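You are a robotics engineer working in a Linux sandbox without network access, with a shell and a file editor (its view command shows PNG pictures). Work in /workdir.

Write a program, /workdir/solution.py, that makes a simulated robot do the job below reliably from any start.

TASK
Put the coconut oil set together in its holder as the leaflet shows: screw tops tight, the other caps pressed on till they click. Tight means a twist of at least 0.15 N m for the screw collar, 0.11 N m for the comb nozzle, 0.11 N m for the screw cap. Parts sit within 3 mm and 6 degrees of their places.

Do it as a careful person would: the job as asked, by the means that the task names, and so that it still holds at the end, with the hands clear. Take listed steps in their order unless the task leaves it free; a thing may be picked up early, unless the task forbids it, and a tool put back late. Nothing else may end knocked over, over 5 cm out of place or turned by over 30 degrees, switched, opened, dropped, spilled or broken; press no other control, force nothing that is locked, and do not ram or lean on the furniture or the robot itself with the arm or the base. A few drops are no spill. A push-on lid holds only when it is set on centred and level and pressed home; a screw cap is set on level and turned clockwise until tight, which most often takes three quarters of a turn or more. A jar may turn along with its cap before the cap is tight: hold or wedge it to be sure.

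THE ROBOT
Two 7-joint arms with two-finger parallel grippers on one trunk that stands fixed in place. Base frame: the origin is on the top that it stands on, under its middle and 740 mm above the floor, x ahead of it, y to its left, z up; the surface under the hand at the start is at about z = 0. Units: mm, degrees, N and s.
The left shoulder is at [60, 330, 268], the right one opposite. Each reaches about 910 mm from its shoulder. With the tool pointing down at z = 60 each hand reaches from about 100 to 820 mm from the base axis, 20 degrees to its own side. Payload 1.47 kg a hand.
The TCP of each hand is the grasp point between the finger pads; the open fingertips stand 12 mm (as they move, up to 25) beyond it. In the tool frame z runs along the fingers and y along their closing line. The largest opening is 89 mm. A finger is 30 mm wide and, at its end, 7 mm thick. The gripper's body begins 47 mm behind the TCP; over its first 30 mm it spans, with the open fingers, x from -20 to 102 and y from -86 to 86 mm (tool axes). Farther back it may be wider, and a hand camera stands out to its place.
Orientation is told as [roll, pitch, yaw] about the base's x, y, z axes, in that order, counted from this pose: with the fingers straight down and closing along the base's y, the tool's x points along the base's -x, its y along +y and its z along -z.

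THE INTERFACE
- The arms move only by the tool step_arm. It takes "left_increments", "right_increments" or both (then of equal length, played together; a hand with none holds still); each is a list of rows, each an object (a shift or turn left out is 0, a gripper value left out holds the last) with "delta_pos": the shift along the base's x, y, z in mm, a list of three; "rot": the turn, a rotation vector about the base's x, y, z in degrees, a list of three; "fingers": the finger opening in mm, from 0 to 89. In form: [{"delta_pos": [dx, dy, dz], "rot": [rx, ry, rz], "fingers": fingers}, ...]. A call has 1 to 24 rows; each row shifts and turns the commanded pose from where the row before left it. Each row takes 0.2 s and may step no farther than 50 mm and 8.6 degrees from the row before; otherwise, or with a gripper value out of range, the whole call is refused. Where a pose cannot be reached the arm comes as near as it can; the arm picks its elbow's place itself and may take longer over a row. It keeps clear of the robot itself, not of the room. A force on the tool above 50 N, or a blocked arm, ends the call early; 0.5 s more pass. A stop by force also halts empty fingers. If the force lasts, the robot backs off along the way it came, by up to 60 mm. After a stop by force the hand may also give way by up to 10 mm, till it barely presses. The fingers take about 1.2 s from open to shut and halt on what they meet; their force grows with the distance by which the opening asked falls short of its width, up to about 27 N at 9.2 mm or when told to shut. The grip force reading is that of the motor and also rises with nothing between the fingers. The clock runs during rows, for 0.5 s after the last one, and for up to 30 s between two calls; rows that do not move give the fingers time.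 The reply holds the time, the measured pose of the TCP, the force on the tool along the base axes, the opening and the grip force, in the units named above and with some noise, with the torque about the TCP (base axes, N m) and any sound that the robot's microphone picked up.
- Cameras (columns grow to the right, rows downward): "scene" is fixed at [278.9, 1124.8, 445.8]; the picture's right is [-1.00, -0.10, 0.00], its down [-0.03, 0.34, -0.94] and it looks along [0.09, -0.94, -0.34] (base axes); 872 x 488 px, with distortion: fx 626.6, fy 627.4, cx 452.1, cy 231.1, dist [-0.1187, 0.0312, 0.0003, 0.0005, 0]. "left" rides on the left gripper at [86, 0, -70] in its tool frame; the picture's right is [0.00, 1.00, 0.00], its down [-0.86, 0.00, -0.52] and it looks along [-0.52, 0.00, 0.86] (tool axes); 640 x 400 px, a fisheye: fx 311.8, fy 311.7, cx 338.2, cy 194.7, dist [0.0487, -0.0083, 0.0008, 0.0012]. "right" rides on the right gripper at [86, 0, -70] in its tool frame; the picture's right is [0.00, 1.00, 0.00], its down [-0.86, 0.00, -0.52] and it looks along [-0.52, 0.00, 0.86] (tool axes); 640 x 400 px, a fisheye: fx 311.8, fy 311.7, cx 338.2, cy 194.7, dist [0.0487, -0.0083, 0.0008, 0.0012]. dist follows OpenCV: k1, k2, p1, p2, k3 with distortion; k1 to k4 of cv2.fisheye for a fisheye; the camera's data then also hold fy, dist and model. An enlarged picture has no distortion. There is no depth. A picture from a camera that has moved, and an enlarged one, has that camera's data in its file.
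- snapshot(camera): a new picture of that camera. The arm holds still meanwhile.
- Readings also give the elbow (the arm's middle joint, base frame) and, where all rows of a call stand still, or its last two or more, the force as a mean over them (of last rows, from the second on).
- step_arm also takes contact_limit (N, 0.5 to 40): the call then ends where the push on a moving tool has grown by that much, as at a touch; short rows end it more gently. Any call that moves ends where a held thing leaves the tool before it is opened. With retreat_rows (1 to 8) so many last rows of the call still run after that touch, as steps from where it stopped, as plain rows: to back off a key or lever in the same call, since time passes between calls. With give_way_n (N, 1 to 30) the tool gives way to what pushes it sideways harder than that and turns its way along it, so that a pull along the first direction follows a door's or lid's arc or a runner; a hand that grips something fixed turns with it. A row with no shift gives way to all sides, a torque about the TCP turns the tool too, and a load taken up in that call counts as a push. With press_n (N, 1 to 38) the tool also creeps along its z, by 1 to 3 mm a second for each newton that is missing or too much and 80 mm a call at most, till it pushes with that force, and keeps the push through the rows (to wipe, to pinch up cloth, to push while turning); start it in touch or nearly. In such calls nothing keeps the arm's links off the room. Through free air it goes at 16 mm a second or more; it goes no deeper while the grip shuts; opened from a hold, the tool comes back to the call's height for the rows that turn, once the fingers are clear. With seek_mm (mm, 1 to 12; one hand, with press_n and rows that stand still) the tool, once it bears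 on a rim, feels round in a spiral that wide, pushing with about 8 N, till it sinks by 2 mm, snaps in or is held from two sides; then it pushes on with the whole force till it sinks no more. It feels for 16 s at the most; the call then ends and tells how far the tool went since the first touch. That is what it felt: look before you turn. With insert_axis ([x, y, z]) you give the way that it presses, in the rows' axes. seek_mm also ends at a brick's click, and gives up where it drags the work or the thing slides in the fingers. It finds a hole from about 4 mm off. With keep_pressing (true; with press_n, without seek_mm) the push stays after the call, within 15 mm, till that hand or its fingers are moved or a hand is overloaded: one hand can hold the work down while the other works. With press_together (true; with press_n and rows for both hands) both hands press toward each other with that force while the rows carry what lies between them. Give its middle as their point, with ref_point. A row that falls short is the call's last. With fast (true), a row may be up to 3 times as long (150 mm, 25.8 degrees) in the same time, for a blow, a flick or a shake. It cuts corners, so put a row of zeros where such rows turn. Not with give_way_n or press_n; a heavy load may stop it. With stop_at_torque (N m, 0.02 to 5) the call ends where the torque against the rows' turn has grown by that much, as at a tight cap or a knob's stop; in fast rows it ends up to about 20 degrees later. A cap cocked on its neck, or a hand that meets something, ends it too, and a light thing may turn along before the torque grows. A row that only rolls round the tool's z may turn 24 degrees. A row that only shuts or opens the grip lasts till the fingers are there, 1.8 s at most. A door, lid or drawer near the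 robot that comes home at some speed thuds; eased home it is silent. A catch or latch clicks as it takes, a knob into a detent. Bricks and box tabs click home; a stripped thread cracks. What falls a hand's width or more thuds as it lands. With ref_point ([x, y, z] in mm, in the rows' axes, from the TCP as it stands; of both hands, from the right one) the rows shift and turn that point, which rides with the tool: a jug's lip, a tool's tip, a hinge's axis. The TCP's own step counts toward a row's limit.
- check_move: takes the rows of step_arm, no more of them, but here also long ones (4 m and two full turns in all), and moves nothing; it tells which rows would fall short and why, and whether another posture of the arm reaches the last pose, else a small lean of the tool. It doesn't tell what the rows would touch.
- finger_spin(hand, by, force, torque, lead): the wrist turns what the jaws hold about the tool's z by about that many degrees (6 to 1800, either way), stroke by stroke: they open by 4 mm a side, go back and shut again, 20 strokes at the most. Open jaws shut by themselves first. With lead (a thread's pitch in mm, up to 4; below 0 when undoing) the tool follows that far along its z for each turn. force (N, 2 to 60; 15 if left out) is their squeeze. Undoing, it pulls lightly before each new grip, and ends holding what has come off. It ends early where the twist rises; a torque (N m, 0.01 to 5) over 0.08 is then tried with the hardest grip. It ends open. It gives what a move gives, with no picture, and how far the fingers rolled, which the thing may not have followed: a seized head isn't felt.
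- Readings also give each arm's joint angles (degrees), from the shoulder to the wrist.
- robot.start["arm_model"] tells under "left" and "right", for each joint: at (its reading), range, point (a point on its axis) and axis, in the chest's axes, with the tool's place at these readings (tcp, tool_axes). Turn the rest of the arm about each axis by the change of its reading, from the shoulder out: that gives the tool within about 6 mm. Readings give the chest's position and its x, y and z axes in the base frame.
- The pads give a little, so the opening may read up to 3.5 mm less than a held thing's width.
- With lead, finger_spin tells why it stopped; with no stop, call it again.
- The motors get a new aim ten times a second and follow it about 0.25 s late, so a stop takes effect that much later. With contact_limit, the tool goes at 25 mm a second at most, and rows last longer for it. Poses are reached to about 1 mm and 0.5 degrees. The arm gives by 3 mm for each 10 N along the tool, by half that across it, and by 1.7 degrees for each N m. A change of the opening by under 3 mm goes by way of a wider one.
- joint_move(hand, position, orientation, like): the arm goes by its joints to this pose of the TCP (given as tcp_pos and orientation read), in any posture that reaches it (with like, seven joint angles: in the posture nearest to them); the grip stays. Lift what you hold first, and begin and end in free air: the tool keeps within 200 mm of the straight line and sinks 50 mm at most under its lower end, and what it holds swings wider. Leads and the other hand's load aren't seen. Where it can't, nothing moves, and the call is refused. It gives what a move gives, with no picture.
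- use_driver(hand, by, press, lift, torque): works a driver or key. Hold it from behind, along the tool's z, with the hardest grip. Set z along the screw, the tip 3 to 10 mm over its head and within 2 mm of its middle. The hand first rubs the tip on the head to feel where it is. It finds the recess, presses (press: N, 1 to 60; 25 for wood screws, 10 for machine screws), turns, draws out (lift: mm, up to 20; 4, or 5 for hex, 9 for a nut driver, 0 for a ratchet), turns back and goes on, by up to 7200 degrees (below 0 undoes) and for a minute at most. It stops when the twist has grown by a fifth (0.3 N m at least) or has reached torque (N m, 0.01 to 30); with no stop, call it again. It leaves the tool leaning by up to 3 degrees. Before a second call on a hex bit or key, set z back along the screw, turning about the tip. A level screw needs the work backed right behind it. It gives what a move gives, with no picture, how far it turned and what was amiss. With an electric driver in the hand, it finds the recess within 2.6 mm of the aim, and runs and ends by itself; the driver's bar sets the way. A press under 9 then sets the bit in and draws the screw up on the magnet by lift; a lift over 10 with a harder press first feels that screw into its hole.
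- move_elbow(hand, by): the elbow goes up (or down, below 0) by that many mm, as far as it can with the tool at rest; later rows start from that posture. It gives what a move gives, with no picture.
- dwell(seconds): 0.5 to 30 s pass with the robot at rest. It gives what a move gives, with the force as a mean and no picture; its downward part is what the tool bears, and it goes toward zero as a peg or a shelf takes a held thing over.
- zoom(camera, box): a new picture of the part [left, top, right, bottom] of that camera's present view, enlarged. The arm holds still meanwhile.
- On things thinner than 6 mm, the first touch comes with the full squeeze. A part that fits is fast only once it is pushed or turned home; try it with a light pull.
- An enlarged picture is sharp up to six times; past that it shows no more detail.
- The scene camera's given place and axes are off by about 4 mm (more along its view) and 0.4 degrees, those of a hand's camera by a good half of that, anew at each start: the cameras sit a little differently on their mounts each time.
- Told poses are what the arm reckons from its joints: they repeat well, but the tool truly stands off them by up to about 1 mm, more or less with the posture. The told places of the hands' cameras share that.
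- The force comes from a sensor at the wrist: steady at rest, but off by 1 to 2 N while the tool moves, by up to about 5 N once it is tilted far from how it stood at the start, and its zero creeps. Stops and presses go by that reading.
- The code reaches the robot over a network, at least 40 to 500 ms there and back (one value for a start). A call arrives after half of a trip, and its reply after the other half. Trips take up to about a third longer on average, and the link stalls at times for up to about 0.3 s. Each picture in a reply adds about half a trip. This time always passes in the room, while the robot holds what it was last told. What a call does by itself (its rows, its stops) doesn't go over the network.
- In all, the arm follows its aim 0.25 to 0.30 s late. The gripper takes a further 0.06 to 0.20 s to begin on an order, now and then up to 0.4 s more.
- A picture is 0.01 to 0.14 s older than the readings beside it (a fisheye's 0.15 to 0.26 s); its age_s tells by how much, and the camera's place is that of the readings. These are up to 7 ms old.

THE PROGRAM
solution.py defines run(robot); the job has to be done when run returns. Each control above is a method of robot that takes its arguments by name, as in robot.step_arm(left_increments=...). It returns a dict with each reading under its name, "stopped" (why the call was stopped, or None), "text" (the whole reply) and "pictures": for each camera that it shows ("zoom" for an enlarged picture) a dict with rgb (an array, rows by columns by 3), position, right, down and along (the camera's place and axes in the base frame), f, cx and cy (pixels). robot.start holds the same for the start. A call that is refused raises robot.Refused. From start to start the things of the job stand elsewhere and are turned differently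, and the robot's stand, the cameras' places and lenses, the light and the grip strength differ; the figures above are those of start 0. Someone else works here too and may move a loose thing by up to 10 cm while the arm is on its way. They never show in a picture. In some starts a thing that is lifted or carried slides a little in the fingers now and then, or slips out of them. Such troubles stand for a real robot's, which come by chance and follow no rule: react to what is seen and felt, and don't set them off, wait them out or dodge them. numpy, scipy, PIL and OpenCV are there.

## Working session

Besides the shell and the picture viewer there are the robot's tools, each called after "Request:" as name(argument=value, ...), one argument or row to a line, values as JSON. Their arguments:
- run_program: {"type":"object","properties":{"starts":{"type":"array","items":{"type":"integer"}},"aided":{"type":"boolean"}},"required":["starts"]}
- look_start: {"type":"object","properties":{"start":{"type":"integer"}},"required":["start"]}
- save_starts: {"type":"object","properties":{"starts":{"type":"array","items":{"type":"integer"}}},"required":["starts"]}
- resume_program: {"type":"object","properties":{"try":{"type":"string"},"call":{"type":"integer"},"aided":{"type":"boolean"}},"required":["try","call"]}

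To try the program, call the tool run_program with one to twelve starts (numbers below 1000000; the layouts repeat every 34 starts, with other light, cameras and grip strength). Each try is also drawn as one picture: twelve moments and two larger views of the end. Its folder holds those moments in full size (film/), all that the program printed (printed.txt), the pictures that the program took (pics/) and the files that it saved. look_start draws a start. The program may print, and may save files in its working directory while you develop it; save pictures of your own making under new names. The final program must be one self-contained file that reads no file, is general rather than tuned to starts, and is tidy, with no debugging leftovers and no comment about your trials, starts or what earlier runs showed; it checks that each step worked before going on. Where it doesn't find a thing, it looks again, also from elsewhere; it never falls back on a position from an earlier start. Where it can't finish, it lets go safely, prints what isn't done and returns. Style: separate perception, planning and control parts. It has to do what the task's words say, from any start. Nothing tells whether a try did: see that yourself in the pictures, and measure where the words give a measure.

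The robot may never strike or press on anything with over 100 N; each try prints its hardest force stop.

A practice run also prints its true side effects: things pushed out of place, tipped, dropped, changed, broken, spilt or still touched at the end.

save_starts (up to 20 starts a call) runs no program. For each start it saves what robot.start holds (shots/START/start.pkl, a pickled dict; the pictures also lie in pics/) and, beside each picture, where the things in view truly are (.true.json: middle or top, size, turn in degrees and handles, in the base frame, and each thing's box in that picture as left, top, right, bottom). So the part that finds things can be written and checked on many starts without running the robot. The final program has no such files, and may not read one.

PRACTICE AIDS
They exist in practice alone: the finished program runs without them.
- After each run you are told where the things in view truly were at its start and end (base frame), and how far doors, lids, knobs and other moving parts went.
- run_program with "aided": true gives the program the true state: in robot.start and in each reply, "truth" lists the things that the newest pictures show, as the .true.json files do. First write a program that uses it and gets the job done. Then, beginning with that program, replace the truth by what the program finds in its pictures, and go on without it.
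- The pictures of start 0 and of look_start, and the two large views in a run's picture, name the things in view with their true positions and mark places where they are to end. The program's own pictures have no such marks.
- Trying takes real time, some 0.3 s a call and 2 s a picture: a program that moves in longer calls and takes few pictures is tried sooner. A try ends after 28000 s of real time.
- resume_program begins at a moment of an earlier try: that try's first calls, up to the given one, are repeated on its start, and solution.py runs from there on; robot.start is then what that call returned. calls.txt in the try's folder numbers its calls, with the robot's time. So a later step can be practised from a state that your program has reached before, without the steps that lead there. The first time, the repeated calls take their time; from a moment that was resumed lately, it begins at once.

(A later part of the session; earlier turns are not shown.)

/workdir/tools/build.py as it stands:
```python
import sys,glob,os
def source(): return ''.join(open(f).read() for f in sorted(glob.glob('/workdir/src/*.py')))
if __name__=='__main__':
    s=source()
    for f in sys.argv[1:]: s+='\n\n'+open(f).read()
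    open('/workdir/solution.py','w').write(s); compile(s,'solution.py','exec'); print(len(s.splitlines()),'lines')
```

```bash
cd /workdir; python3 tools/build.py; cp -r src /tmp/src_v5; cp solution.py tools/solution_v5.py.txt; sed -n 1,700p solution.py
```

```text
2817 lines
"""Puts the coconut oil set together in its holder.

Perception picks out things by colour in wide views and measures them by fitting their shapes to the edges in close-ups.
Planning keeps a model of the table and chooses hands, grasps and ways that stay clear of everything on it.
Control carries the plans out, and checks each step by sight, force, twist and sound before the next one.

Units are mm, degrees, N and N m; poses are in the base frame unless it is said otherwise.
"""

import contextlib
import copy
import functools
import itertools
from typing import NamedTuple

import cv2
import numpy as np
from scipy import ndimage
from scipy.spatial import ConvexHull
from scipy.spatial.transform import Rotation


class Trouble(Exception):
    """A step did not work; the caller may try it again."""


class Blocked(Trouble):
    """An arm did not get to where it was to go."""


class Refusal(Trouble):
    """The robot would not carry out a call, and nothing has moved."""


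class DeadEnd(Exception):
    """There is nothing left to try."""


# ======================================================================================
# Geometry
# ======================================================================================

UP = np.array([0.0, 0.0, 1.0])
FINGERS_DOWN = np.diag([-1.0, 1.0, -1.0])


def unit(v):
    v = np.asarray(v, float)
    return v / (np.linalg.norm(v, axis=-1, keepdims=True) + 1e-12)


def wrap(angle, period=360.0):
    return (angle + period / 2) % period - period / 2


def heading(v):
    return np.degrees(np.arctan2(v[..., 1], v[..., 0]))


def level(angle):
    """The horizontal unit vector with this heading."""
    return np.array([np.cos(np.radians(angle)), np.sin(np.radians(angle)), 0.0])


COMPASS = np.array([level(a) for a in range(0, 360, 30)])


def turn(vector):
    """The rotation matrix of a rotation vector in degrees."""
    return Rotation.from_rotvec(vector, degrees=True).as_matrix()


def turn_vector(matrix):
    return Rotation.from_matrix(matrix).as_rotvec(degrees=True)


class Pose:
    """A rigid placement; `a @ b` chains two of them, `a @ points` moves points."""

    def __init__(self, p=(0, 0, 0), R=None):
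        self.p = np.array(p, float)
        self.R = np.eye(3) if R is None else np.array(R, float)

    @classmethod
    def upright(cls, p, yaw=0.0):
        return cls(p, turn(UP * yaw))

    @classmethod
    def tool(cls, p, facing, lean=0.0):
        """Fingers down with the camera towards `facing`; a lean > 0 lifts the camera."""
        return cls(p, turn(UP * (facing + 180)) @ turn([0, lean, 0]) @ FINGERS_DOWN)

    @classmethod
    def from_reading(cls, position, orientation):
        return cls(position, Rotation.from_euler("xyz", orientation, degrees=True).as_matrix() @ FINGERS_DOWN)

    def reading(self):
        return self.p.tolist(), Rotation.from_matrix(self.R @ FINGERS_DOWN).as_euler("xyz", degrees=True).tolist()

    def __matmul__(self, other):
        if isinstance(other, Pose):
            return Pose(self.R @ other.p + self.p, self.R @ other.R)
        return np.asarray(other, float) @ self.R.T + self.p

    def inverse(self):
        return Pose(-self.R.T @ self.p, self.R.T)

    def shifted(self, by):
        return Pose(self.p + by, self.R)

    def turned(self, vector, about):
        rotation = turn(vector)
        return Pose(about + rotation @ (self.p - about), rotation @ self.R)

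    @property
    def yaw(self):
        return float(heading(self.R[:, 0]))

    @property
    def lean(self):
        """Of a tool pose: by how much the camera's side is lifted."""
        return float(np.degrees(np.arcsin(np.clip(self.R[2, 0], -1, 1))))

    @property
    def tilt(self):
        return float(np.degrees(np.arccos(np.clip(self.R[2, 2], -1, 1))))


class Box:
    """A box that stands on its pose's origin."""

    def __init__(self, pose, size, pad=0.0):
        self.half = np.array(size, float) / 2
        self.pose, self.pad = pose @ Pose(UP * self.half[2]), pad

    def distance(self, points):
        d = np.abs((points - self.pose.p) @ self.pose.R) - self.half
        return np.linalg.norm(np.maximum(d, 0), axis=-1) + np.minimum(d.max(-1), 0) - self.pad

    def outline(self):
        return self.pose @ (np.array(list(itertools.product((-1, 0, 1), repeat=3))) * self.half)


class Cylinder:
    """A cylinder round its pose's z, between two heights."""

    def __init__(self, pose, radius, low, high, pad=0.0):
        self.pose, self.radius, self.low, self.high, self.pad = pose, radius, low, high, pad

    def distance(self, points):
        local = (points - self.pose.p) @ self.pose.R
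        out = np.hypot(local[..., 0], local[..., 1]) - self.radius
        over = np.maximum(self.low - local[..., 2], local[..., 2] - self.high)
        return np.hypot(np.maximum(out, 0), np.maximum(over, 0)) + np.minimum(np.maximum(out, over), 0) - self.pad

    def outline(self):
        rings = np.linspace(UP * self.low, UP * self.high, 3)[:, None] + self.radius * COMPASS
        return self.pose @ rings.reshape(-1, 3)


class Capsule:
    def __init__(self, a, b, radius, pad=0.0):
        self.a, self.b, self.radius, self.pad = np.array(a, float), np.array(b, float), radius, pad

    def distance(self, points):
        return segment_distance(points, self.a, self.b) - self.radius - self.pad

    def outline(self):
        ball = unit([v for v in itertools.product((-1, 0, 1), repeat=3) if any(v)]) * self.radius
        return (np.linspace(self.a, self.b, 5)[:, None] + ball).reshape(-1, 3)


class Hull:
    """The convex hull of some corners."""

    def __init__(self, corners, pad=0.0):
        self.corners, self.pad = np.array(corners, float), pad
        self.faces = np.unique(ConvexHull(self.corners).equations.round(6), axis=0)

    def distance(self, points):
        return (points @ self.faces[:, :3].T + self.faces[:, 3]).max(-1) - self.pad

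    def outline(self):
        return np.linspace(self.corners[:, None], self.corners, 5).reshape(-1, 3)


class Wall:
    """All that lies beyond a plane."""

    def __init__(self, normal, offset):
        self.normal, self.offset = normal, offset

    def distance(self, points):
        return self.offset - points @ self.normal


def segment_distance(points, a, b):
    along, offset = b - a, points - a
    share = np.clip((offset * along).sum(-1) / ((along * along).sum(-1) + 1e-9), 0, 1)
    return np.linalg.norm(offset - share[..., None] * along, axis=-1)


# ======================================================================================
# The robot's own shape and kinematics
# ======================================================================================

HANDS = ("left", "right")
FULL_OPENING = 89.0
HALF_OPEN = 50.0
EMPTY = 2.0
PALM = -48.0
FINGER_HALF_WIDTH = 15.0
SELF_GAP = 12.0
COLUMN_GAP = 19.0
STAND_GAP = 5.0
JOINT_STIFFNESS = np.array([550, 1200, 1000, 800, 500, 800, 500]) * 1000.0
TOOL_SOFTNESS = np.array([0.15, 0.15, 0.3])


def fingertip(opening):
    """How far the fingertips stand beyond the TCP; they swing on 55 mm links."""
    return float(np.sqrt(55.0 ** 2 - (opening / 2 - 9.0) ** 2) - 30.0)


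@functools.lru_cache(maxsize=None)
def hand_balls(opening):
    """Balls (x, y, z, radius) that fill the gripper, in the tool frame."""
    tip, half = fingertip(opening), opening / 2
    pivot = np.array([half + 14, tip - 46])
    knuckle = np.array([np.interp(opening, [0, 40, 60, 89], [44, 62, 69, 78]),
                        np.interp(opening, [0, 40, 60, 89], [-42, -50, -57, -69])])
    balls = []
    for side in (-1, 1):
        balls += [(x, side * (half + 3.5), tip - z, 3.5) for x in (-12, -6, 0, 6, 12) for z in (3.5, 9)]
        balls += [(x, side * (half + 7.5), tip - z, 7.5) for x in (-9, 0, 9) for z in (17, 27, 37, 46)]
        balls += [(0, side * y, z, 10) for y, z in np.linspace(pivot, knuckle, 4)[1:]]
        balls += [(0, side * (knuckle[0] + 45) / 2, (knuckle[1] - 85) / 2, 10)]
        balls += [(x, side * y, PALM - 10, 10) for x in (-14, 14) for y in (8, 25, 42)]
        balls += [(0, side * 26, -80, 28), (0, side * 20, -105, 34), (0, side * 13, -132, 38)]
        balls += [(-43, side * 7, z, 18) for z in (-96, -112)] + [(0, side * 44, -172, 14)]
    balls += [(0, 0, z, 40) for z in (-160, -190, -220, -250)] + [(93, 0, -85, 19)]
    balls += [(x, 0, z, 8) for x, z in np.linspace((42, -125), (78, -100), 4)]
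    return np.array(balls, float)


def stand_solids(shoulders):
    """The mast between the arms and the arms' fixed columns."""
    mast = Pose((0, 10, 0))
    solids = [Cylinder(mast, 52, 0, 52, STAND_GAP), Cylinder(mast, 40, 0, 80, STAND_GAP),
              Box(mast.shifted([-20, 0, 76]), (194, 66, 26), STAND_GAP),
              Cylinder(mast.shifted([-80, 0, 0]), 38, 76, 114, STAND_GAP),
              Capsule((-12, 10, 98), (-230, 10, 990), 20, SELF_GAP)]
    for x, y, _ in shoulders:
        foot = Pose((x, y, 0))
        solids += [Cylinder(foot, 49, 0, 230, STAND_GAP), Cylinder(foot, 64, 0, 12, STAND_GAP),
                   Box(foot.shifted([-75, 0, 5]), (64, 56, 38), STAND_GAP)]
    return solids


class Chain:
    """One arm's kinematics; joint angles come in batches, one posture a row."""

    def __init__(self, model, chest):
        self.at = np.array(model["at"], float)
        self.low, self.high = np.array(model["range"], float).T
        self.points = chest @ model["point"]
        self.axes = unit(model["axis"]) @ chest.R.T
        self.tool = chest @ Pose(model["tcp"], Rotation.from_matrix(np.transpose(model["tool_axes"])).as_matrix())
        self.skews = np.array([np.cross(np.eye(3), axis) for axis in self.axes])
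        self.shoulder = self.points[0]
        self.sense = float(np.sign(self.axes[0, 2]))

    def forward(self, q):
        """The tool's positions and axes, and a point on and the axis of every joint."""
        angles = np.radians(np.atleast_2d(q) - self.at)[..., None, None]
        R, t = np.tile(np.eye(3), (len(angles), 1, 1)), np.zeros((len(angles), 3))
        points, axes = [], []
        for i, skew in enumerate(self.skews):
            points.append(R @ self.points[i] + t)
            axes.append(R @ self.axes[i])
            R = R @ (np.eye(3) + np.sin(angles[:, i]) * skew + (1 - np.cos(angles[:, i])) * (skew @ skew))
            t = points[-1] - R @ self.points[i]
        return R @ self.tool.p + t, R @ self.tool.R, np.stack(points, 1), np.stack(axes, 1)

    def pose(self, q):
        p, R = self.forward(q)[:2]
        return Pose(p[0], R[0])

    def solve(self, p, R, seeds, rounds=25):
        """The postures nearest to the seeds that bring the tool to p and R, and which do."""
        q = np.array(np.atleast_2d(seeds), float)
        for done in range(rounds + 1):
            at, axes_now, points, axes = self.forward(q)
            miss = np.c_[(p - at) / 300, Rotation.from_matrix(R @ axes_now.transpose(0, 2, 1)).as_rotvec()]
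            reached = np.linalg.norm(miss, axis=1) < 1e-3
            if done == rounds or reached.all():
                return q, reached
            J = np.concatenate([np.cross(axes, at[:, None] - points) / 300, axes], 2)
            step = np.degrees(J @ np.linalg.solve(J.transpose(0, 2, 1) @ J + 2e-4 * np.eye(6), miss[..., None]))[..., 0]
            q = np.clip(q + step * np.minimum(1, 20 / (np.abs(step).max(1, keepdims=True) + 1e-9)),
                        self.low + 4, self.high - 4)

    def give(self, q, force):
        """How far a force on the tool shifts (mm) and turns (degrees) it."""
        at, R, points, axes = (v[0] for v in self.forward(q))
        levers = np.cross(axes, at - points)
        bends = levers @ force / JOINT_STIFFNESS
        return bends @ levers + R @ (force @ R * TOOL_SOFTNESS), np.degrees(bends @ axes)

    def seed(self, pose, swing=0.0):
        """A first guess with the elbow up, or swung to one side."""
        wrist = pose.p - 247 * pose.R[:, 2] - self.shoulder
        azimuth = heading(wrist)
        outward, rise = np.hypot(*wrist[:2]) - 76, wrist[2]
        span = np.clip(np.hypot(outward, rise), 150, 640)
        lean = 90 - np.degrees(np.arctan2(rise, outward) + np.arccos((298 ** 2 + span ** 2 - 351 ** 2) / (596 * span)))
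        bend = 180 - np.degrees(np.arccos((298 ** 2 + 351 ** 2 - span ** 2) / (596 * 351)))
        q = np.array([0, lean - 10, 0, min(bend + 23, 176), 0, 167 - lean - bend, 0], float)
        facing = heading(np.cross(pose.R[:, 1], -UP))
        q[[0, 2, 6]] = self.sense * np.array([wrap(azimuth + swing), -swing, -wrap(facing - azimuth)])
        return np.clip(q, self.low + 4, self.high - 4)

    def links(self, q):
        """The tool's positions and axes, and the links as capsules (ends, ends, radii), shoulder first."""
        p, R, points, axes = self.forward(q)
        shoulder, elbow, wrist = points[:, 0], points[:, 3], points[:, 4]
        side, hinge, nod = self.sense * axes[:, 1], self.sense * axes[:, 3], axes[:, 5]
        upper, fore = unit(points[:, 2] - shoulder), axes[:, 4]
        fore = fore * np.sign(((wrist - elbow) * fore).sum(1, keepdims=True))
        corners = [shoulder - 16 * side, shoulder + 65 * side, shoulder + 65 * side + 110 * upper,
                   shoulder + 110 * upper, shoulder + 200 * upper - 15 * hinge, elbow + 8 * hinge,
                   elbow - 80 * hinge, wrist - 270 * fore - 10 * hinge, wrist - 130 * fore, wrist - 28 * nod,
                   wrist + 28 * nod, p - 247 * R[:, :, 2]]
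        radii = np.array([52, 52, 50, 48, 48, 48, 50, 44, 44, 43, 41], float)
        corners = np.stack(corners, 1)
        return p, R, (corners[:, :-1], corners[:, 1:], radii)

    def link_solids(self, q):
        starts, ends, radii = self.links(q)[2]
        return [Capsule(a, b, r, SELF_GAP) for a, b, r in zip(starts[0], ends[0], radii)]

    def solids(self, q, opening):
        """The whole arm in one posture, as an obstacle."""
        tool = self.pose(q)
        wide = max(52.0, opening / 2 + 45)
        hand = [((0, 0, -247), (0, 0, -80), 54), ((40, 0, -125), (93, 0, -85), 20), ((0, 0, -80), (0, 0, 10), 25),
                ((0, 25 - wide, -55), (0, wide - 25, -55), 28)]
        hand += [((0, y, -40), (0, y, 10), 18) for y in (-opening / 2 - 7, opening / 2 + 7)]
        return self.link_solids(q) + [Capsule(tool @ a, tool @ b, r, SELF_GAP) for a, b, r in hand]


# ======================================================================================
# The set
# ======================================================================================

class Part(NamedTuple):
    """One part of the set. Heights count from a part's foot, along its axis."""

    title: str
    onto: str           # what it is fitted to
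    how: str            # "set", "press" or "screw"
    seat: float         # the height of its foot over that thing's foot when it is home
    travel: float       # how far above its seat it may first bear, once it has found its way
    width: float        # between the fingers
    reach: float        # the height that the fingertips go down to
< truncated lines 367-416 >
...    """Pixels of points; points far outside the lens's field land far outside the image."""
        x, y, z = np.moveaxis((np.asarray(points, float) - self.pose.p) @ self.pose.R, -1, 0)
        off = np.hypot(x, y) + 1e-9
        angle = np.arctan2(off, z)
        if self.fisheye:
            near = np.minimum(angle, 1.4)
            radius = angle * (1 + np.polyval(np.r_[self.dist[3::-1], 0], near ** 2))
        else:
            radius = np.tan(np.minimum(angle, 1.5))
            if self.dist is not None:
                radius = radius * (1 + np.polyval([*self.dist[[4, 1, 0]], 0], np.minimum(radius, 1) ** 2))
        return np.stack([x, y], -1) * (radius / off)[..., None] * self.focus + self.centre

    def inside(self, pixels, border=0):
        return ((pixels >= border) & (pixels <= [self.width - 1 - border, self.height - 1 - border])).all(-1)

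    def box_round(self, points, most=6.0):
        """The part of the view to enlarge so as to see these points."""
        pixels = self.project(points)
        size = np.array([self.width, self.height], float)
        half = np.maximum((pixels.max(0) - pixels.min(0)) / 2, size / most / 2)
        middle = (pixels.max(0) + pixels.min(0)) / 2
        low, high = np.clip(middle - half, 0, size - 8), np.clip(middle + half, 8, size)
        return [int(round(v)) for v in (*low, *high)]

    def slopes(self):
        """Colour gradients along the columns and rows, in units of what makes a clear edge."""
        smooth = cv2.GaussianBlur(np.sqrt(self.rgb.astype(np.float32) + 12), (0, 0), 1.0)
        slopes = [cv2.Sobel(smooth, cv2.CV_32F, *order, ksize=1) for order in ((1, 0), (0, 1))]
        grain = np.median(np.linalg.norm(np.dstack(slopes), axis=2))
        return [slope / (0.1 + 2 * grain) for slope in slopes]

    def edges_near(self, pixels, normals, width):
        """How far along its normal each pixel's likeliest edge lies, and how clear that is (0 to 1)."""
        steps = np.arange(-np.ceil(2.5 * width), np.ceil(2.5 * width) + 1)
        tangents = normals[:, ::-1] * [1, -1]
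        spots = (pixels[:, None, None] + steps[:, None, None] * normals[:, None, None]
                 + np.array([-2, 0, 2])[:, None] * tangents[:, None, None])
        spots = spots.astype(np.float32).reshape(len(pixels), -1, 2)
        dx, dy = (cv2.remap(slope, spots, None, cv2.INTER_LINEAR).reshape(len(pixels), -1, 3, 3).mean(2)
                  for slope in self.slopes)
        across, along = (np.linalg.norm(dx * v[:, :1, None] + dy * v[:, 1:, None], axis=2) for v in (normals, tangents))
        before, here, after = across[:, :-2], across[:, 1:-1], across[:, 2:]
        clear = np.maximum(here - 2 * along[:, 1:-1], 0) * ((here >= before) & (here > after))
        offsets = steps[1:-1] + 0.5 * (after - before) / np.maximum(2 * here - before - after, 1e-6)
        best = np.argmax(np.sqrt(clear) * np.exp(-(steps[1:-1] / width) ** 2 / 2), 1)[:, None]
        clear, offsets = (np.take_along_axis(v, best, 1)[:, 0] for v in (clear, offsets))
        return np.where(clear > 0, offsets, 0), clear ** 2 / (clear ** 2 + 1)

    def directed_edges(self):
        """The clearness of edges, sorted into eight directions."""
        dx, dy = self.slopes
        xx, yy, xy = (cv2.blur((a * b).sum(2), (3, 3)) for a, b in ((dx, dx), (dy, dy), (dx, dy)))
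        power, angle = np.hypot(xx - yy, 2 * xy), np.arctan2(2 * xy, xx - yy)
        clear = power / (power + 4)
        return [clear * np.exp(4 * (np.cos(angle - k * np.pi / 4) - 1)).astype(np.float32) for k in range(8)]

    def edginess(self, pixels, normals, blur):
        """How clear an edge with these normals runs within `blur` pixels of each pixel."""
        shrink = max(1, int(blur / 2))
        if (shrink, round(blur / shrink)) not in self.spread_edges:
            size = shrink * round(blur / shrink) | 1
            maps = [cv2.dilate(edges, np.ones((size, size)))[::shrink, ::shrink] for edges in self.directed_edges]
            maps = [cv2.GaussianBlur(m, (0, 0), 0.8) - 0.6 * cv2.GaussianBlur(m, (0, 0), 6) for m in maps]
            self.spread_edges[shrink, round(blur / shrink)] = np.pad(maps, ((0, 0), (1, 1), (1, 1)))
        maps = self.spread_edges[shrink, round(blur / shrink)]
        spots = np.clip(pixels / shrink + 1.5, 0, np.array(maps.shape[:0:-1]) - 1).astype(int)
        return maps[np.round(heading(normals) / 22.5).astype(int) % 8, spots[..., 1], spots[..., 0]]


def log_tints(rgb):
    """Blueness, greenness and lightness, on a logarithmic scale."""
    red, green, blue = np.moveaxis(np.log(rgb.astype(np.float32) + 6), -1, 0)
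    return np.stack([blue - red, green - (red + blue) / 2, (red + green + blue) / 3], -1)


def tints(rgb):
    return log_tints(cv2.GaussianBlur(rgb.astype(np.float32), (0, 0), 0.8))


def table_tint(rgb):
    """The tint of the table, which is the bluest large area in a wide view."""
    pixels = tints(rgb)[::4, ::4].reshape(-1, 3)
    pixels = pixels[pixels[:, 2] > np.percentile(pixels[:, 2], 80) - 0.9]
    tint = np.median(pixels[pixels[:, 0] > np.percentile(pixels[:, 0], 92) - 0.1], 0)
    for _ in range(3):
        tint = np.median(pixels[np.abs(pixels[:, 0] - tint[0]) < 0.09], 0)
    return tint


COLOURS = {
    "table": ((-0.13, 0.18), (-0.07, 0.07), (-0.75, 1.0)),
    "pale": ((-0.56, -0.19), (-0.11, 0.08), (-0.45, 1.2)),
    "dark": ((-0.5, -0.05), (-0.1, 0.1), (-3.0, -0.6)),
    "brown": ((-1.2, -0.45), (-0.15, 0.06), (-1.4, -0.3)),
    "blue": ((0.15, 1.2), (-0.15, 0.07), (-1.4, -0.25)),
    "green": ((-0.8, -0.15), (0.22, 0.9), (-1.6, 0.0)),
    "red": ((-2.0, -0.7), (-0.9, -0.2), (-1.5, 0.2)),
    "gold": ((-2.2, -0.6), (0.14, 0.5), (-1.6, 0.4)),
    "orange": ((-1.6, -0.9), (-0.04, 0.15), (-1.0, 0.3)),
    "wood": ((-1.3, -0.65), (0.02, 0.22), (-0.8, 0.6)),
}
COLOUR_EDGES = np.array([0.08, 0.05, 0.2], np.float32)


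def likeness(relative_tints, colour):
    """How well tints, less the table's, match a colour: 1 within its ranges, fading to 0 beyond them."""
    low, high = np.array(COLOURS[colour], np.float32).T
    return np.clip(np.minimum(relative_tints - low, high - relative_tints) / COLOUR_EDGES + 0.5, 0, 1).prod(-1)


# ======================================================================================
# Perception: shapes and their edges
# ======================================================================================

ROUND = 48


def circle(radius, z):
    angles = np.linspace(0, 2 * np.pi, ROUND, endpoint=False)
    return np.c_[radius * np.cos(angles), radius * np.sin(angles), np.full(ROUND, z)]


def rectangle(x, y, z, rounding=0.0):
    """A ring of corners; x and y are (from, to)."""
    corners = []
    for k, (cx, cy) in enumerate(((x[1], y[1]), (x[0], y[1]), (x[0], y[0]), (x[1], y[0]))):
        middle = np.array([cx, cy, z]) - rounding * np.sqrt(2) * level(90 * k + 45)
        corners += [middle + rounding * level(90 * k + a) for a in (np.linspace(0, 90, 5) if rounding else (0,))]
    return np.array(corners)


def lathe(*profile):
    """A convex solid of revolution from (radius, height) pairs, bottom first."""
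    return Piece([circle(r, z) for r, z in profile])


def cuboid(x, y, z, creases=True):
    return Piece([rectangle(x, y, height) for height in z], creases)


class Piece:
    """A convex solid spanned by rings of corners, with its edges and the faces beside them."""

    def __init__(self, rings, creases=True):
        self.rings = rings = np.array(rings, float)
        after = np.roll(rings, -1, 1)
        sides = unit(np.cross(after[1:] - rings[:-1], rings[1:] - after[:-1]))
        ends = [unit(np.cross(rings[k], after[k]).sum(0)) * sign for k, sign in ((0, -1), (-1, 1))]
        bottom, top = (np.broadcast_to(end, rings[:1].shape) for end in ends)
        faces = np.concatenate([bottom, sides, top])
        round_edges = np.stack([rings, after, faces[:-1], faces[1:]], 2)
        rising_edges = np.stack([rings[:-1], rings[1:], np.roll(sides, 1, 1), sides], 2)
        self.edges = np.concatenate([round_edges, rising_edges]).reshape(-1, 4, 3)
        self.sharp = creases & ((self.edges[:, 2] * self.edges[:, 3]).sum(1) < 0.8)
        self.normals = np.vstack([sides.reshape(-1, 3), ends])
        self.offsets = (self.normals * np.vstack([rings[:-1].reshape(-1, 3), rings[0, 0], rings[-1, 0]])).sum(1)
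        self.middle = (rings.max((0, 1)) + rings.min((0, 1))) / 2
        self.reach = np.linalg.norm(rings - self.middle, axis=2).max()

    def solid(self, pose, pad):
        """The cylinder or the hull that stands for the piece as an obstacle."""
        corners = self.rings.reshape(-1, 3)
        low, high = corners.min(0), corners.max(0)
        if self.rings.shape[1] == ROUND:
            return Cylinder(pose, high[0], low[2], high[2], pad)
        if self.rings.shape[1] == 4 and np.ptp(self.rings[..., :2], axis=0).any():
            return Hull(pose @ corners, pad)
        return Box(pose @ Pose([*self.middle[:2], low[2]]), high - low, pad)

    def hides(self, points, eye, grown):
        hidden = segment_distance(self.middle, points, eye) < self.reach + 2 * max(grown, 0)
        outside = points[hidden] @ self.normals.T - self.offsets - grown
        change = (eye - points[hidden]) @ self.normals.T
        crossing = -outside / np.where(np.abs(change) < 1e-9, 1e-9, change)
        enters = np.where(change < 0, crossing, 0).max(1, initial=0)
        hidden[hidden] = enters < np.where(change >= 0, crossing, 1).min(1, initial=1)
        return hidden


class Shape:
    """Convex pieces, and lines that lie on their faces: (corners, the face's normal) each."""

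    def __init__(self, pieces, lines=()):
        self.pieces, self.lines = pieces, lines
        marks = [np.stack(np.broadcast_arrays(corners[:-1], corners[1:], normal, normal), 1)
                 for corners, normal in lines]
        self.edges = np.concatenate([piece.edges for piece in pieces] + marks)
        self.sharp = np.concatenate([piece.sharp for piece in pieces] + [np.ones(len(m), bool) for m in marks])
        self.corners = np.vstack([piece.rings.reshape(-1, 3) for piece in pieces])
        self.middle = (self.corners.max(0) + self.corners.min(0)) / 2
        self.height = self.corners[:, 2].max()

    def skin(self):
        """Points all over the surface."""
        return np.linspace(self.edges[:, 0], self.edges[:, 1], 9).reshape(-1, 3)

    def topped(self, other, height):
        """This shape with another one standing on it."""
        return Shape(self.pieces + [Piece(piece.rings + UP * height) for piece in other.pieces], self.lines)

    def hides(self, pose, points, eye, grown):
        """Which points the shape, at this pose and grown by so much, hides from the eye."""
        back = pose.inverse()
        points, eye = back @ points, back @ eye
        return np.any([piece.hides(points, eye, grown) for piece in self.pieces], 0)

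    def outline(self, pose, picture, covers=(), count=300):
        """Points on the edges that the picture should show, and the edges' directions, in the shape's frame."""
        eye = pose.inverse() @ picture.pose.p
        a, b, one, other = np.moveaxis(self.edges, 1, 0)
        sight = unit(eye - a)
        facing = np.stack([(one * sight).sum(1), (other * sight).sum(1)])
        shown = (facing.prod(0) < 0) | (self.sharp & (facing.min(0) > 0.08))
        a, b = a[shown], b[shown]
        spans = np.linalg.norm(np.cross(b - a, sight[shown]), axis=1) / np.linalg.norm(eye - a, axis=1)
        lengths = np.r_[0, np.cumsum(spans)]
        at = np.interp((np.arange(8 * count) + 0.5) / (8 * count) * lengths[-1], lengths, np.arange(len(lengths)))
        index = np.minimum(at.astype(int), len(a) - 1)
        points = a[index] + (at - index)[:, None] * (b - a)[index]
        seen = np.flatnonzero(picture.inside(picture.project(pose @ points), 3))
        seen = seen[np.linspace(0, len(seen) - 1, min(len(seen), count)).astype(int)]
        seen = seen[~self.hides(Pose(), points[seen], eye, -0.1)]
        for shape, place in covers:
            seen = seen[~shape.hides(place, pose @ points[seen], picture.pose.p, 0.3)]
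        return points[seen], unit(b - a)[index[seen]]


def hidden_by(covers, points, eye, grown=0.0):
    """Which points any of the covers, each a (shape, pose), hides from the eye."""
    return np.any([shape.hides(pose, points, eye, grown) for shape, pose in covers], 0)


def loop(corners, normal=UP):
    return np.vstack([corners, corners[:1]]), np.array(normal, float)


@functools.lru_cache(maxsize=64)
def finger_shape(opening):
    """The fingers' ends as the hand camera sees them, in the tool frame."""
    tip, half, pieces = np.sqrt(55.9 ** 2 - (opening / 2 - 8.5) ** 2) - 30.2, opening / 2, []
    for side in (-1, 1):
        for width, end, layer, chamfer in ((15.7, -2.0, (0.13, 2.2), 2.75), (16.4, -0.73, (2.1, 6.9), 2.75),
                                           (8.3, -12.44, (6.0, 13.87), 0.01)):
            y = sorted(side * (half + v) for v in layer)
            pieces.append(Piece([rectangle((-x, x), y, tip + z) for x, z in
                                 ((width, -38), (width, end - chamfer), (width - chamfer, end))], creases=False))
    return Shape(pieces)


@functools.lru_cache(maxsize=64)
def knuckle_shape(opening):
    """What else of the gripper hides things from the hand camera, in the tool frame."""
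    tip, half = fingertip(opening), opening / 2
    pieces = [cuboid((-21, 21), (-52, 52), (-130, PALM + 1))]
    for side in (-1, 1):
        spans = ((-75, (8, 90)), (tip - 58, (max(half - 16, 4), half + 36)), (tip - 37, (half, half + 20)))
        pieces.append(Piece([rectangle((-17, 18), sorted(side * v for v in y), z) for z, y in spans[::2]]))
    return Shape(pieces)


def hand_covers(tool, opening):
    """The parts of a hand that hide things from its own camera, each with its pose."""
    return [(finger_shape(round(opening, 1)), tool), (knuckle_shape(round(opening, 1)), tool)]


def outlines_of(covers):
    return [pose @ piece.rings.reshape(-1, 3) for shape, pose in covers for piece in shape.pieces]


def bottle_shape(width, shoulder, neck, bore, label):
    half, top, bend = width / 2, shoulder + 14, 3.9
    rings = [(bend * np.sin(a), bend - bend * np.cos(a)) for a in np.linspace(0.2, np.pi / 2, 4)]
    rings += [(r, shoulder - z) for r, z in rings[::-1]]
    body = Piece([rectangle(*[(bend - r - half, half + r - bend)] * 2, z, r) for r, z in rings])
    reach, low = label
    stripes = [(turn(UP * a) @ [[half + 0.3] * 2, [-reach, reach], [low + z] * 2]).T for a in range(0, 360, 90)
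               for z in (0, 2.4, 27.6, 30)]
    return Shape([body, lathe((neck, shoulder - 1), (neck, top))],
                 [loop(circle(bore, top))] + [(ends, unit(ends.sum(0) * [1, 1, 0])) for ends in stripes])


def rounded(radius, height, rounding):
```

Request:
run_program(
  starts=[200,201,202,203,204,205,206,207,209,210],
)

```text
start 200: the program ran to its end; ended at 743 s after 393 calls; force stops 0; side effects: none; picture: runs/048_start200/film.png
truly, at the start (base frame, mm): marble bottle holder middle [337.0, 248.0, 16.0], turned -137.0 degrees; brown square bottle middle [257.0, 337.0, 44.0], turned -28.0 degrees; white square bottle middle [441.0, 127.0, 49.0], turned 31.0 degrees; blue square bottle middle [253.0, 427.0, 36.0], turned -146.0 degrees; pump middle [231.0, 40.0, 50.0], turned -135.0 degrees; screw collar middle [335.0, 112.0, 10.0], turned 120.0 degrees; pump button middle [170.0, 85.0, 8.0], turned -84.0 degrees; pump hood middle [207.0, 262.0, 17.0], turned -123.0 degrees; comb nozzle middle [526.0, 318.0, 36.0], turned -41.0 degrees; tip cap middle [402.0, 189.0, 8.0], turned -32.0 degrees; screw cap middle [223.0, 110.0, 15.0], turned -165.0 degrees; leaflet middle [540.0, 4.0, 133.0], turned -133.0 degrees
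truly, at the end (base frame, mm): marble bottle holder middle [337.0, 248.0, 16.0], turned -137.0 degrees; brown square bottle middle [397.0, 303.0, 52.0], turned -138.0 degrees; white square bottle middle [338.0, 248.0, 57.0], turned 42.0 degrees; blue square bottle middle [280.0, 195.0, 44.0], turned -139.0 degrees; pump middle [397.0, 304.0, 79.0], turned -93.0 degrees; screw collar middle [397.0, 303.0, 95.0], turned -118.0 degrees; pump button middle [397.0, 304.0, 122.0], turned -27.0 degrees; pump hood middle [397.0, 303.0, 117.0], turned 157.0 degrees; comb nozzle middle [335.0, 251.0, 131.0], turned 129.0 degrees; tip cap middle [338.0, 248.0, 165.0], turned 26.0 degrees; screw cap middle [280.0, 195.0, 83.0], turned -45.0 degrees
screw collar: it is not where it was
The set is put together.

start 201: the program ran to its end; ended at 547 s after 315 calls; force stops 0; side effects: none; picture: runs/048_start201/film.png
truly, at the start (base frame, mm): marble bottle holder middle [357.0, -205.0, 16.0], turned -48.0 degrees; brown square bottle middle [199.0, -83.0, 44.0], turned 101.0 degrees; white square bottle middle [204.0, -185.0, 49.0], turned 133.0 degrees; blue square bottle middle [327.0, 73.0, 36.0], turned 158.0 degrees; pump middle [526.0, -335.0, 50.0], turned -45.0 degrees; screw collar middle [670.0, -476.0, 10.0], turned 22.0 degrees; pump button middle [468.0, -201.0, 8.0], turned -52.0 degrees; pump hood middle [217.0, -300.0, 17.0], turned -11.0 degrees; comb nozzle middle [375.0, -70.0, 36.0], turned 82.0 degrees; tip cap middle [92.0, -83.0, 8.0], turned -1.0 degrees; roller ball insert middle [369.0, -485.0, 10.0], turned -17.0 degrees; screw cap middle [470.0, -392.0, 15.0], turned -58.0 degrees; leaflet middle [582.0, -61.0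, 133.0], turned -45.0 degrees
truly, at the end (base frame, mm): marble bottle holder middle [357.0, -205.0, 16.0], turned -48.0 degrees; brown square bottle middle [302.0, -144.0, 52.0], turned 131.0 degrees; white square bottle middle [357.0, -205.0, 57.0], turned 131.0 degrees; blue square bottle middle [408.0, -264.0, 44.0], turned -50.0 degrees; pump middle [302.0, -144.0, 79.0], turned 7.0 degrees; screw collar middle [302.0, -144.0, 95.0], turned -158.0 degrees; pump button middle [302.0, -144.0, 122.0], turned -70.0 degrees; pump hood middle [302.0, -144.0, 117.0], turned -50.0 degrees; comb nozzle middle [353.0, -204.0, 131.0], turned 156.0 degrees; tip cap middle [357.0, -205.0, 165.0], turned -48.0 degrees; roller ball insert middle [408.0, -264.0, 84.0], turned 23.0 degrees; screw cap middle [408.0, -264.0, 83.0], turned 84.0 degrees; leaflet middle [582.0, -61.0, 133.0], turned -45.0 degrees
The set is put together.

start 202: the program ran to its end; ended at 576 s after 330 calls; force stops 0; side effects: none; picture: runs/048_start202/film.png
truly, at the start (base frame, mm): marble bottle holder middle [350.0, -299.0, 16.0], turned -122.0 degrees; brown square bottle middle [273.0, -214.0, 44.0], turned -82.0 degrees; white square bottle middle [85.0, -124.0, 49.0], turned -131.0 degrees; blue square bottle middle [86.0, 85.0, 36.0], turned -101.0 degrees; pump middle [526.0, -335.0, 50.0], turned -45.0 degrees; screw collar middle [691.0, -508.0, 10.0], turned 118.0 degrees; pump button middle [471.0, -180.0, 8.0], turned 52.0 degrees; pump hood middle [549.0, -641.0, 17.0], turned -144.0 degrees; comb nozzle middle [203.0, -181.0, 36.0], turned -12.0 degrees; tip cap middle [310.0, -154.0, 8.0], turned -55.0 degrees; roller ball insert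 middle [563.0, -283.0, 10.0], turned 15.0 degrees; screw cap middle [313.0, -95.0, 15.0], turned -30.0 degrees; leaflet middle [616.0, -112.0, 133.0], turned -44.0 degrees
truly, at the end (base frame, mm): marble bottle holder middle [350.0, -299.0, 16.0], turned -122.0 degrees; brown square bottle middle [394.0, -229.0, 52.0], turned -33.0 degrees; white square bottle middle [350.0, -298.0, 57.0], turned -123.0 degrees; blue square bottle middle [309.0, -365.0, 44.0], turned -123.0 degrees; pump middle [394.0, -229.0, 79.0], turned -48.0 degrees; screw collar middle [394.0, -229.0, 95.0], turned -84.0 degrees; pump button middle [394.0, -229.0, 122.0], turned 94.0 degrees; pump hood middle [394.0, -229.0, 117.0], turned -95.0 degrees; comb nozzle middle [351.0, -295.0, 131.0], turned 80.0 degrees; tip cap middle [350.0, -298.0, 165.0], turned -76.0 degrees; roller ball insert middle [309.0, -365.0, 84.0], turned 147.0 degrees; screw cap middle [309.0, -365.0, 83.0], turned 46.0 degrees; leaflet middle [616.0, -112.0, 133.0], turned -44.0 degrees
The set is put together.

start 203: the program ran to its end; ended at 756 s after 376 calls; force stops 0; side effects: none; picture: runs/048_start203/film.png
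truly, at the start (base frame, mm): marble bottle holder middle [301.0, -252.0, 16.0], turned -159.0 degrees; brown square bottle middle [215.0, -35.0, 44.0], turned 75.0 degrees; white square bottle middle [58.0, 128.0, 49.0], turned 167.0 degrees; blue square bottle middle [70.0, -114.0, 36.0], turned -16.0 degrees; pump middle [526.0, -335.0, 50.0], turned -45.0 degrees; screw collar middle [637.0, -262.0, 10.0], turned -103.0 degrees; pump button middle [363.0, -387.0, 8.0], turned 108.0 degrees; pump hood middle [412.0, -416.0, 17.0], turned 137.0 degrees; comb nozzle middle [268.0, 32.0, 36.0], turned 135.0 degrees; tip cap middle [191.0, 44.0, 8.0], turned 165.0 degrees; roller ball insert middle [347.0, -427.0, 10.0], turned -75.0 degrees; screw cap middle [472.0, -427.0, 15.0], turned -18.0 degrees; leaflet middle [559.0, 15.0, 133.0], turned -47.0 degrees
truly, at the end (base frame, mm): marble bottle holder middle [301.0, -252.0, 16.0], turned -159.0 degrees; brown square bottle middle [377.0, -222.0, 52.0], turned 21.0 degrees; white square bottle middle [301.0, -252.0, 57.0], turned -160.0 degrees; blue square bottle middle [228.0, -280.0, 44.0], turned 110.0 degrees; pump middle [377.0, -222.0, 79.0], turned -30.0 degrees; screw collar middle [377.0, -222.0, 95.0], turned 118.0 degrees; pump button middle [377.0, -222.0, 122.0], turned 159.0 degrees; pump hood middle [377.0, -222.0, 117.0], turned 166.0 degrees; comb nozzle middle [300.0, -256.0, 131.0], turned -103.0 degrees; tip cap middle [301.0, -252.0, 165.0], turned 152.0 degrees; roller ball insert middle [228.0, -280.0, 84.0], turned -10.0 degrees; screw cap middle [228.0, -280.0, 83.0], turned 137.0 degrees; leaflet middle [559.0, 15.0, 133.0], turned -47.0 degrees
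roller ball insert: it is not where it was
The set is put together.

start 204: the program ran to its end; ended at 599 s after 368 calls; force stops 0; side effects: none; picture: runs/048_start204/film.png
truly, at the start (base frame, mm): marble bottle holder middle [350.0, 353.0, 16.0], turned -78.0 degrees; brown square bottle middle [632.0, 436.0, 44.0], turned -8.0 degrees; white square bottle middle [549.0, 400.0, 49.0], turned -24.0 degrees; blue square bottle middle [715.0, 381.0, 36.0], turned -52.0 degrees; pump middle [231.0, 40.0, 50.0], turned -135.0 degrees; screw collar middle [479.0, 229.0, 10.0], turned 60.0 degrees; pump button middle [82.0, -117.0, 8.0], turned -97.0 degrees; pump hood middle [174.0, -106.0, 17.0], turned -167.0 degrees; comb nozzle middle [239.0, 120.0, 36.0], turned -149.0 degrees; tip cap middle [523.0, 298.0, 8.0], turned 78.0 degrees; roller ball insert middle [456.0, 84.0, 10.0], turned -85.0 degrees; screw cap middle [328.0, 186.0, 15.0], turned 116.0 degrees; leaflet middle [528.0, -46.0, 133.0], turned -132.0 degrees
truly, at the end (base frame, mm): marble bottle holder middle [350.0, 353.0, 16.0], turned -78.0 degrees; brown square bottle middle [334.0, 433.0, 52.0], turned 11.0 degrees; white square bottle middle [350.0, 353.0, 57.0], turned -79.0 degrees; blue square bottle middle [366.0, 276.0, 44.0], turned -170.0 degrees; pump middle [334.0, 434.0, 79.0], turned -94.0 degrees; screw collar middle [334.0, 433.0, 95.0], turned -136.0 degrees; pump hood middle [334.0, 433.0, 117.0], turned -60.0 degrees; comb nozzle middle [348.0, 356.0, 131.0], turned 124.0 degrees; tip cap middle [350.0, 353.0, 165.0], turned 81.0 degrees; roller ball insert middle [366.0, 276.0, 84.0], turned -165.0 degrees; screw cap middle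 [366.0, 276.0, 83.0], turned -7.0 degrees; leaflet middle [528.0, -46.0, 133.0], turned -132.0 degrees
pump: it came down on a rim
comb nozzle: its comb is in the way of the fingers
The set is put together.

start 205: the program ran to its end; ended at 675 s after 348 calls; force stops 0; side effects: none; picture: runs/048_start205/film.png
truly, at the start (base frame, mm): marble bottle holder middle [332.0, 265.0, 16.0], turned -132.0 degrees; brown square bottle middle [239.0, 327.0, 44.0], turned -131.0 degrees; white square bottle middle [438.0, 474.0, 49.0], turned -132.0 degrees; blue square bottle middle [435.0, 210.0, 36.0], turned 42.0 degrees; pump middle [231.0, 40.0, 50.0], turned -135.0 degrees; screw collar middle [339.0, -52.0, 10.0], turned -80.0 degrees; pump button middle [363.0, 52.0, 8.0], turned 126.0 degrees; pump hood middle [53.0, 138.0, 17.0], turned -73.0 degrees; comb nozzle middle [572.0, 382.0, 36.0], turned 86.0 degrees; tip cap middle [375.0, 153.0, 8.0], turned 160.0 degrees; roller ball insert middle [175.0, 181.0, 10.0], turned 73.0 degrees; screw cap middle [328.0, 112.0, 15.0], turned -77.0 degrees; leaflet middle [645.0, 92.0, 133.0], turned -135.0 degrees
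truly, at the end (base frame, mm): marble bottle holder middle [332.0, 265.0, 16.0], turned -132.0 degrees; brown square bottle middle [386.0, 326.0, 52.0], turned -134.0 degrees; white square bottle middle [331.0, 265.0, 57.0], turned -132.0 degrees; blue square bottle middle [280.0, 207.0, 44.0], turned 47.0 degrees; screw collar middle [386.0, 326.0, 95.0], turned 104.0 degrees; pump button middle [386.0, 326.0, 122.0], turned 144.0 degrees; pump hood middle [386.0, 326.0, 117.0], turned -93.0 degrees; comb nozzle middle [329.0, 267.0, 131.0], turned 134.0 degrees; tip cap middle [331.0, 265.0, 165.0], turned 179.0 degrees; roller ball insert middle [280.0, 207.0, 84.0], turned 90.0 degrees; screw cap middle [280.0, 207.0, 83.0], turned 34.0 degrees
The set is put together.

start 206: the program ran to its end; ended at 516 s after 335 calls; force stops 0; side effects: none; picture: runs/048_start206/film.png
truly, at the start (base frame, mm): marble bottle holder middle [230.0, -153.0, 16.0], turned -45.0 degrees; brown square bottle middle [201.0, 73.0, 44.0], turned -30.0 degrees; white square bottle middle [132.0, -10.0, 49.0], turned 105.0 degrees; blue square bottle middle [270.0, -18.0, 36.0], turned -52.0 degrees; pump middle [455.0, -264.0, 50.0], turned -45.0 degrees; screw collar middle [455.0, -166.0, 10.0], turned 55.0 degrees; pump button middle [343.0, -310.0, 8.0], turned -158.0 degrees; pump hood middle [347.0, -145.0, 17.0], turned -71.0 degrees; comb nozzle middle [349.0, -74.0, 36.0], turned 120.0 degrees; tip cap middle [235.0, -286.0, 8.0], turned -179.0 degrees; roller ball insert middle [401.0, -188.0, 10.0], turned -105.0 degrees; screw cap middle [401.0, -471.0, 15.0], turned 75.0 degrees; leaflet middle [538.0, -3.0, 133.0], turned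 -50.0 degrees
truly, at the end (base frame, mm): marble bottle holder middle [230.0, -153.0, 16.0], turned -45.0 degrees; brown square bottle middle [172.0, -95.0, 52.0], turned -45.0 degrees; white square bottle middle [230.0, -153.0, 57.0], turned -136.0 degrees; blue square bottle middle [285.0, -208.0, 44.0], turned -47.0 degrees; pump middle [172.0, -95.0, 79.0], turned -3.0 degrees; screw collar middle [172.0, -95.0, 95.0], turned 155.0 degrees; pump button middle [172.0, -95.0, 122.0], turned -83.0 degrees; pump hood middle [172.0, -95.0, 117.0], turned -32.0 degrees; comb nozzle middle [229.0, -157.0, 131.0], turned -103.0 degrees; tip cap middle [230.0, -153.0, 165.0], turned -131.0 degrees; roller ball insert middle [285.0, -208.0, 84.0], turned -77.0 degrees; screw cap middle [285.0, -208.0, 83.0], turned -83.0 degrees; leaflet middle [538.0, -3.0, 133.0], turned -50.0 degrees
The set is put together.

start 207: the program ran to its end; ended at 760 s after 408 calls; force stops 0; side effects: none; picture: runs/048_start207/film.png
truly, at the start (base frame, mm): marble bottle holder middle [396.0, 195.0, 16.0], turned 44.0 degrees; brown square bottle middle [521.0, 395.0, 44.0], turned 59.0 degrees; white square bottle middle [760.0, 304.0, 49.0], turned 124.0 degrees; blue square bottle middle [617.0, 332.0, 36.0], turned -79.0 degrees; pump middle [231.0, 40.0, 50.0], turned -135.0 degrees; screw collar middle [134.0, 90.0, 10.0], turned 107.0 degrees; pump button middle [92.0, -34.0, 8.0], turned -6.0 degrees; pump hood middle [252.0, 219.0, 17.0], turned 84.0 degrees; comb nozzle middle [328.0, 442.0, 36.0], turned -58.0 degrees; tip cap middle [524.0, 183.0, 8.0], turned 56.0 degrees; roller ball insert middle [380.0, 58.0, 10.0], turned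 -105.0 degrees; screw cap middle [109.0, 24.0, 15.0], turned 73.0 degrees; leaflet middle [556.0, -8.0, 133.0], turned -137.0 degrees
truly, at the end (base frame, mm): marble bottle holder middle [396.0, 195.0, 16.0], turned 44.0 degrees; brown square bottle middle [337.0, 138.0, 52.0], turned 44.0 degrees; white square bottle middle [397.0, 195.0, 57.0], turned 133.0 degrees; blue square bottle middle [453.0, 249.0, 44.0], turned -47.0 degrees; pump middle [338.0, 138.0, 79.0], turned -167.0 degrees; screw collar middle [337.0, 138.0, 95.0], turned -163.0 degrees; pump button middle [338.0, 138.0, 122.0], turned 38.0 degrees; pump hood middle [337.0, 138.0, 117.0], turned 95.0 degrees; comb nozzle middle [395.0, 198.0, 131.0], turned 121.0 degrees; tip cap middle [397.0, 195.0, 165.0], turned 40.0 degrees; screw cap middle [453.0, 249.0, 83.0], turned -97.0 degrees
pump hood: it has slid in the fingers
pump hood: it is not where it was
The set is put together.

start 209: the program ran to its end; ended at 880 s after 476 calls; force stops 0; side effects: none; picture: runs/048_start209/film.png
truly, at the start (base frame, mm): marble bottle holder middle [403.0, 246.0, 16.0], turned -45.0 degrees; brown square bottle middle [278.0, 162.0, 44.0], turned -105.0 degrees; white square bottle middle [417.0, 431.0, 49.0], turned 153.0 degrees; blue square bottle middle [519.0, 284.0, 36.0], turned 68.0 degrees; pump middle [231.0, 40.0, 50.0], turned -135.0 degrees; screw collar middle [122.0, 46.0, 10.0], turned 83.0 degrees; pump button middle [272.0, -81.0, 8.0], turned 38.0 degrees; pump hood middle [159.0, 271.0, 17.0], turned 42.0 degrees; comb nozzle middle [267.0, 371.0, 36.0], turned -79.0 degrees; tip cap middle [409.0, 359.0, 8.0], turned -164.0 degrees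; roller ball insert middle [288.0, 15.0, 10.0], turned -84.0 degrees; screw cap middle [245.0, 106.0, 15.0], turned -122.0 degrees; leaflet middle [547.0, 15.0, 133.0], turned -131.0 degrees
truly, at the end (base frame, mm): marble bottle holder middle [403.0, 246.0, 16.0], turned -45.0 degrees; brown square bottle middle [344.0, 304.0, 52.0], turned -135.0 degrees; white square bottle middle [403.0, 246.0, 57.0], turned 135.0 degrees; blue square bottle middle [458.0, 191.0, 44.0], turned 44.0 degrees; screw collar middle [344.0, 304.0, 95.0], turned -135.0 degrees; pump button middle [344.0, 304.0, 122.0], turned 84.0 degrees; pump hood middle [344.0, 304.0, 117.0], turned 165.0 degrees; comb nozzle middle [406.0, 244.0, 131.0], turned -32.0 degrees; tip cap middle [403.0, 246.0, 165.0], turned 173.0 degrees; roller ball insert middle [458.0, 191.0, 84.0], turned -118.0 degrees; screw cap middle [458.0, 191.0, 83.0], turned 10.0 degrees; leaflet middle [547.0, 15.0, 133.0], turned -131.0 degrees
roller ball insert: it slipped out of the fingers
roller ball insert: it is not where it was
The set is put together.

start 210: the program ran to its end; ended at 884 s after 477 calls; force stops 0; side effects: none; picture: runs/048_start210/film.png
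truly, at the start (base frame, mm): marble bottle holder middle [517.0, -197.0, 16.0], turned -56.0 degrees; brown square bottle middle [317.0, -375.0, 44.0], turned -122.0 degrees; white square bottle middle [278.0, -200.0, 49.0], turned -146.0 degrees; blue square bottle middle [227.0, -52.0, 36.0], turned 79.0 degrees; pump middle [526.0, -335.0, 50.0], turned -45.0 degrees; screw collar middle [245.0, -483.0, 10.0], turned -40.0 degrees; pump button middle [374.0, -354.0, 8.0], turned -59.0 degrees; pump hood middle [500.0, -512.0, 17.0], turned 80.0 degrees; comb nozzle middle [148.0, -267.0, 36.0], turned -147.0 degrees; tip cap middle [260.0, 42.0, 8.0], turned -80.0 degrees; roller ball insert middle [183.0, -232.0, 10.0], turned -88.0 degrees; screw cap middle [246.0, -321.0, 15.0], turned -12.0 degrees; leaflet middle [594.0, -19.0, 133.0], turned -44.0 degrees
truly, at the end (base frame, mm): marble bottle holder middle [517.0, -197.0, 16.0], turned -56.0 degrees; brown square bottle middle [471.0, -129.0, 52.0], turned -57.0 degrees; white square bottle middle [517.0, -197.0, 57.0], turned 34.0 degrees; blue square bottle middle [561.0, -262.0, 44.0], turned -57.0 degrees; pump middle [471.0, -129.0, 79.0], turned -34.0 degrees; screw collar middle [471.0, -129.0, 95.0], turned 157.0 degrees; pump button middle [471.0, -129.0, 122.0], turned -56.0 degrees; pump hood middle [471.0, -129.0, 117.0], turned 106.0 degrees; comb nozzle middle [518.0, -201.0, 131.0], turned -74.0 degrees; tip cap middle [517.0, -197.0, 165.0], turned 176.0 degrees; screw cap middle [561.0, -262.0, 83.0], turned 105.0 degrees; leaflet middle [594.0, -19.0, 133.0], turned -44.0 degrees
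white bottle: it slipped out of the fingers
tip cap: it slipped out of the fingers
The set is put together.
```

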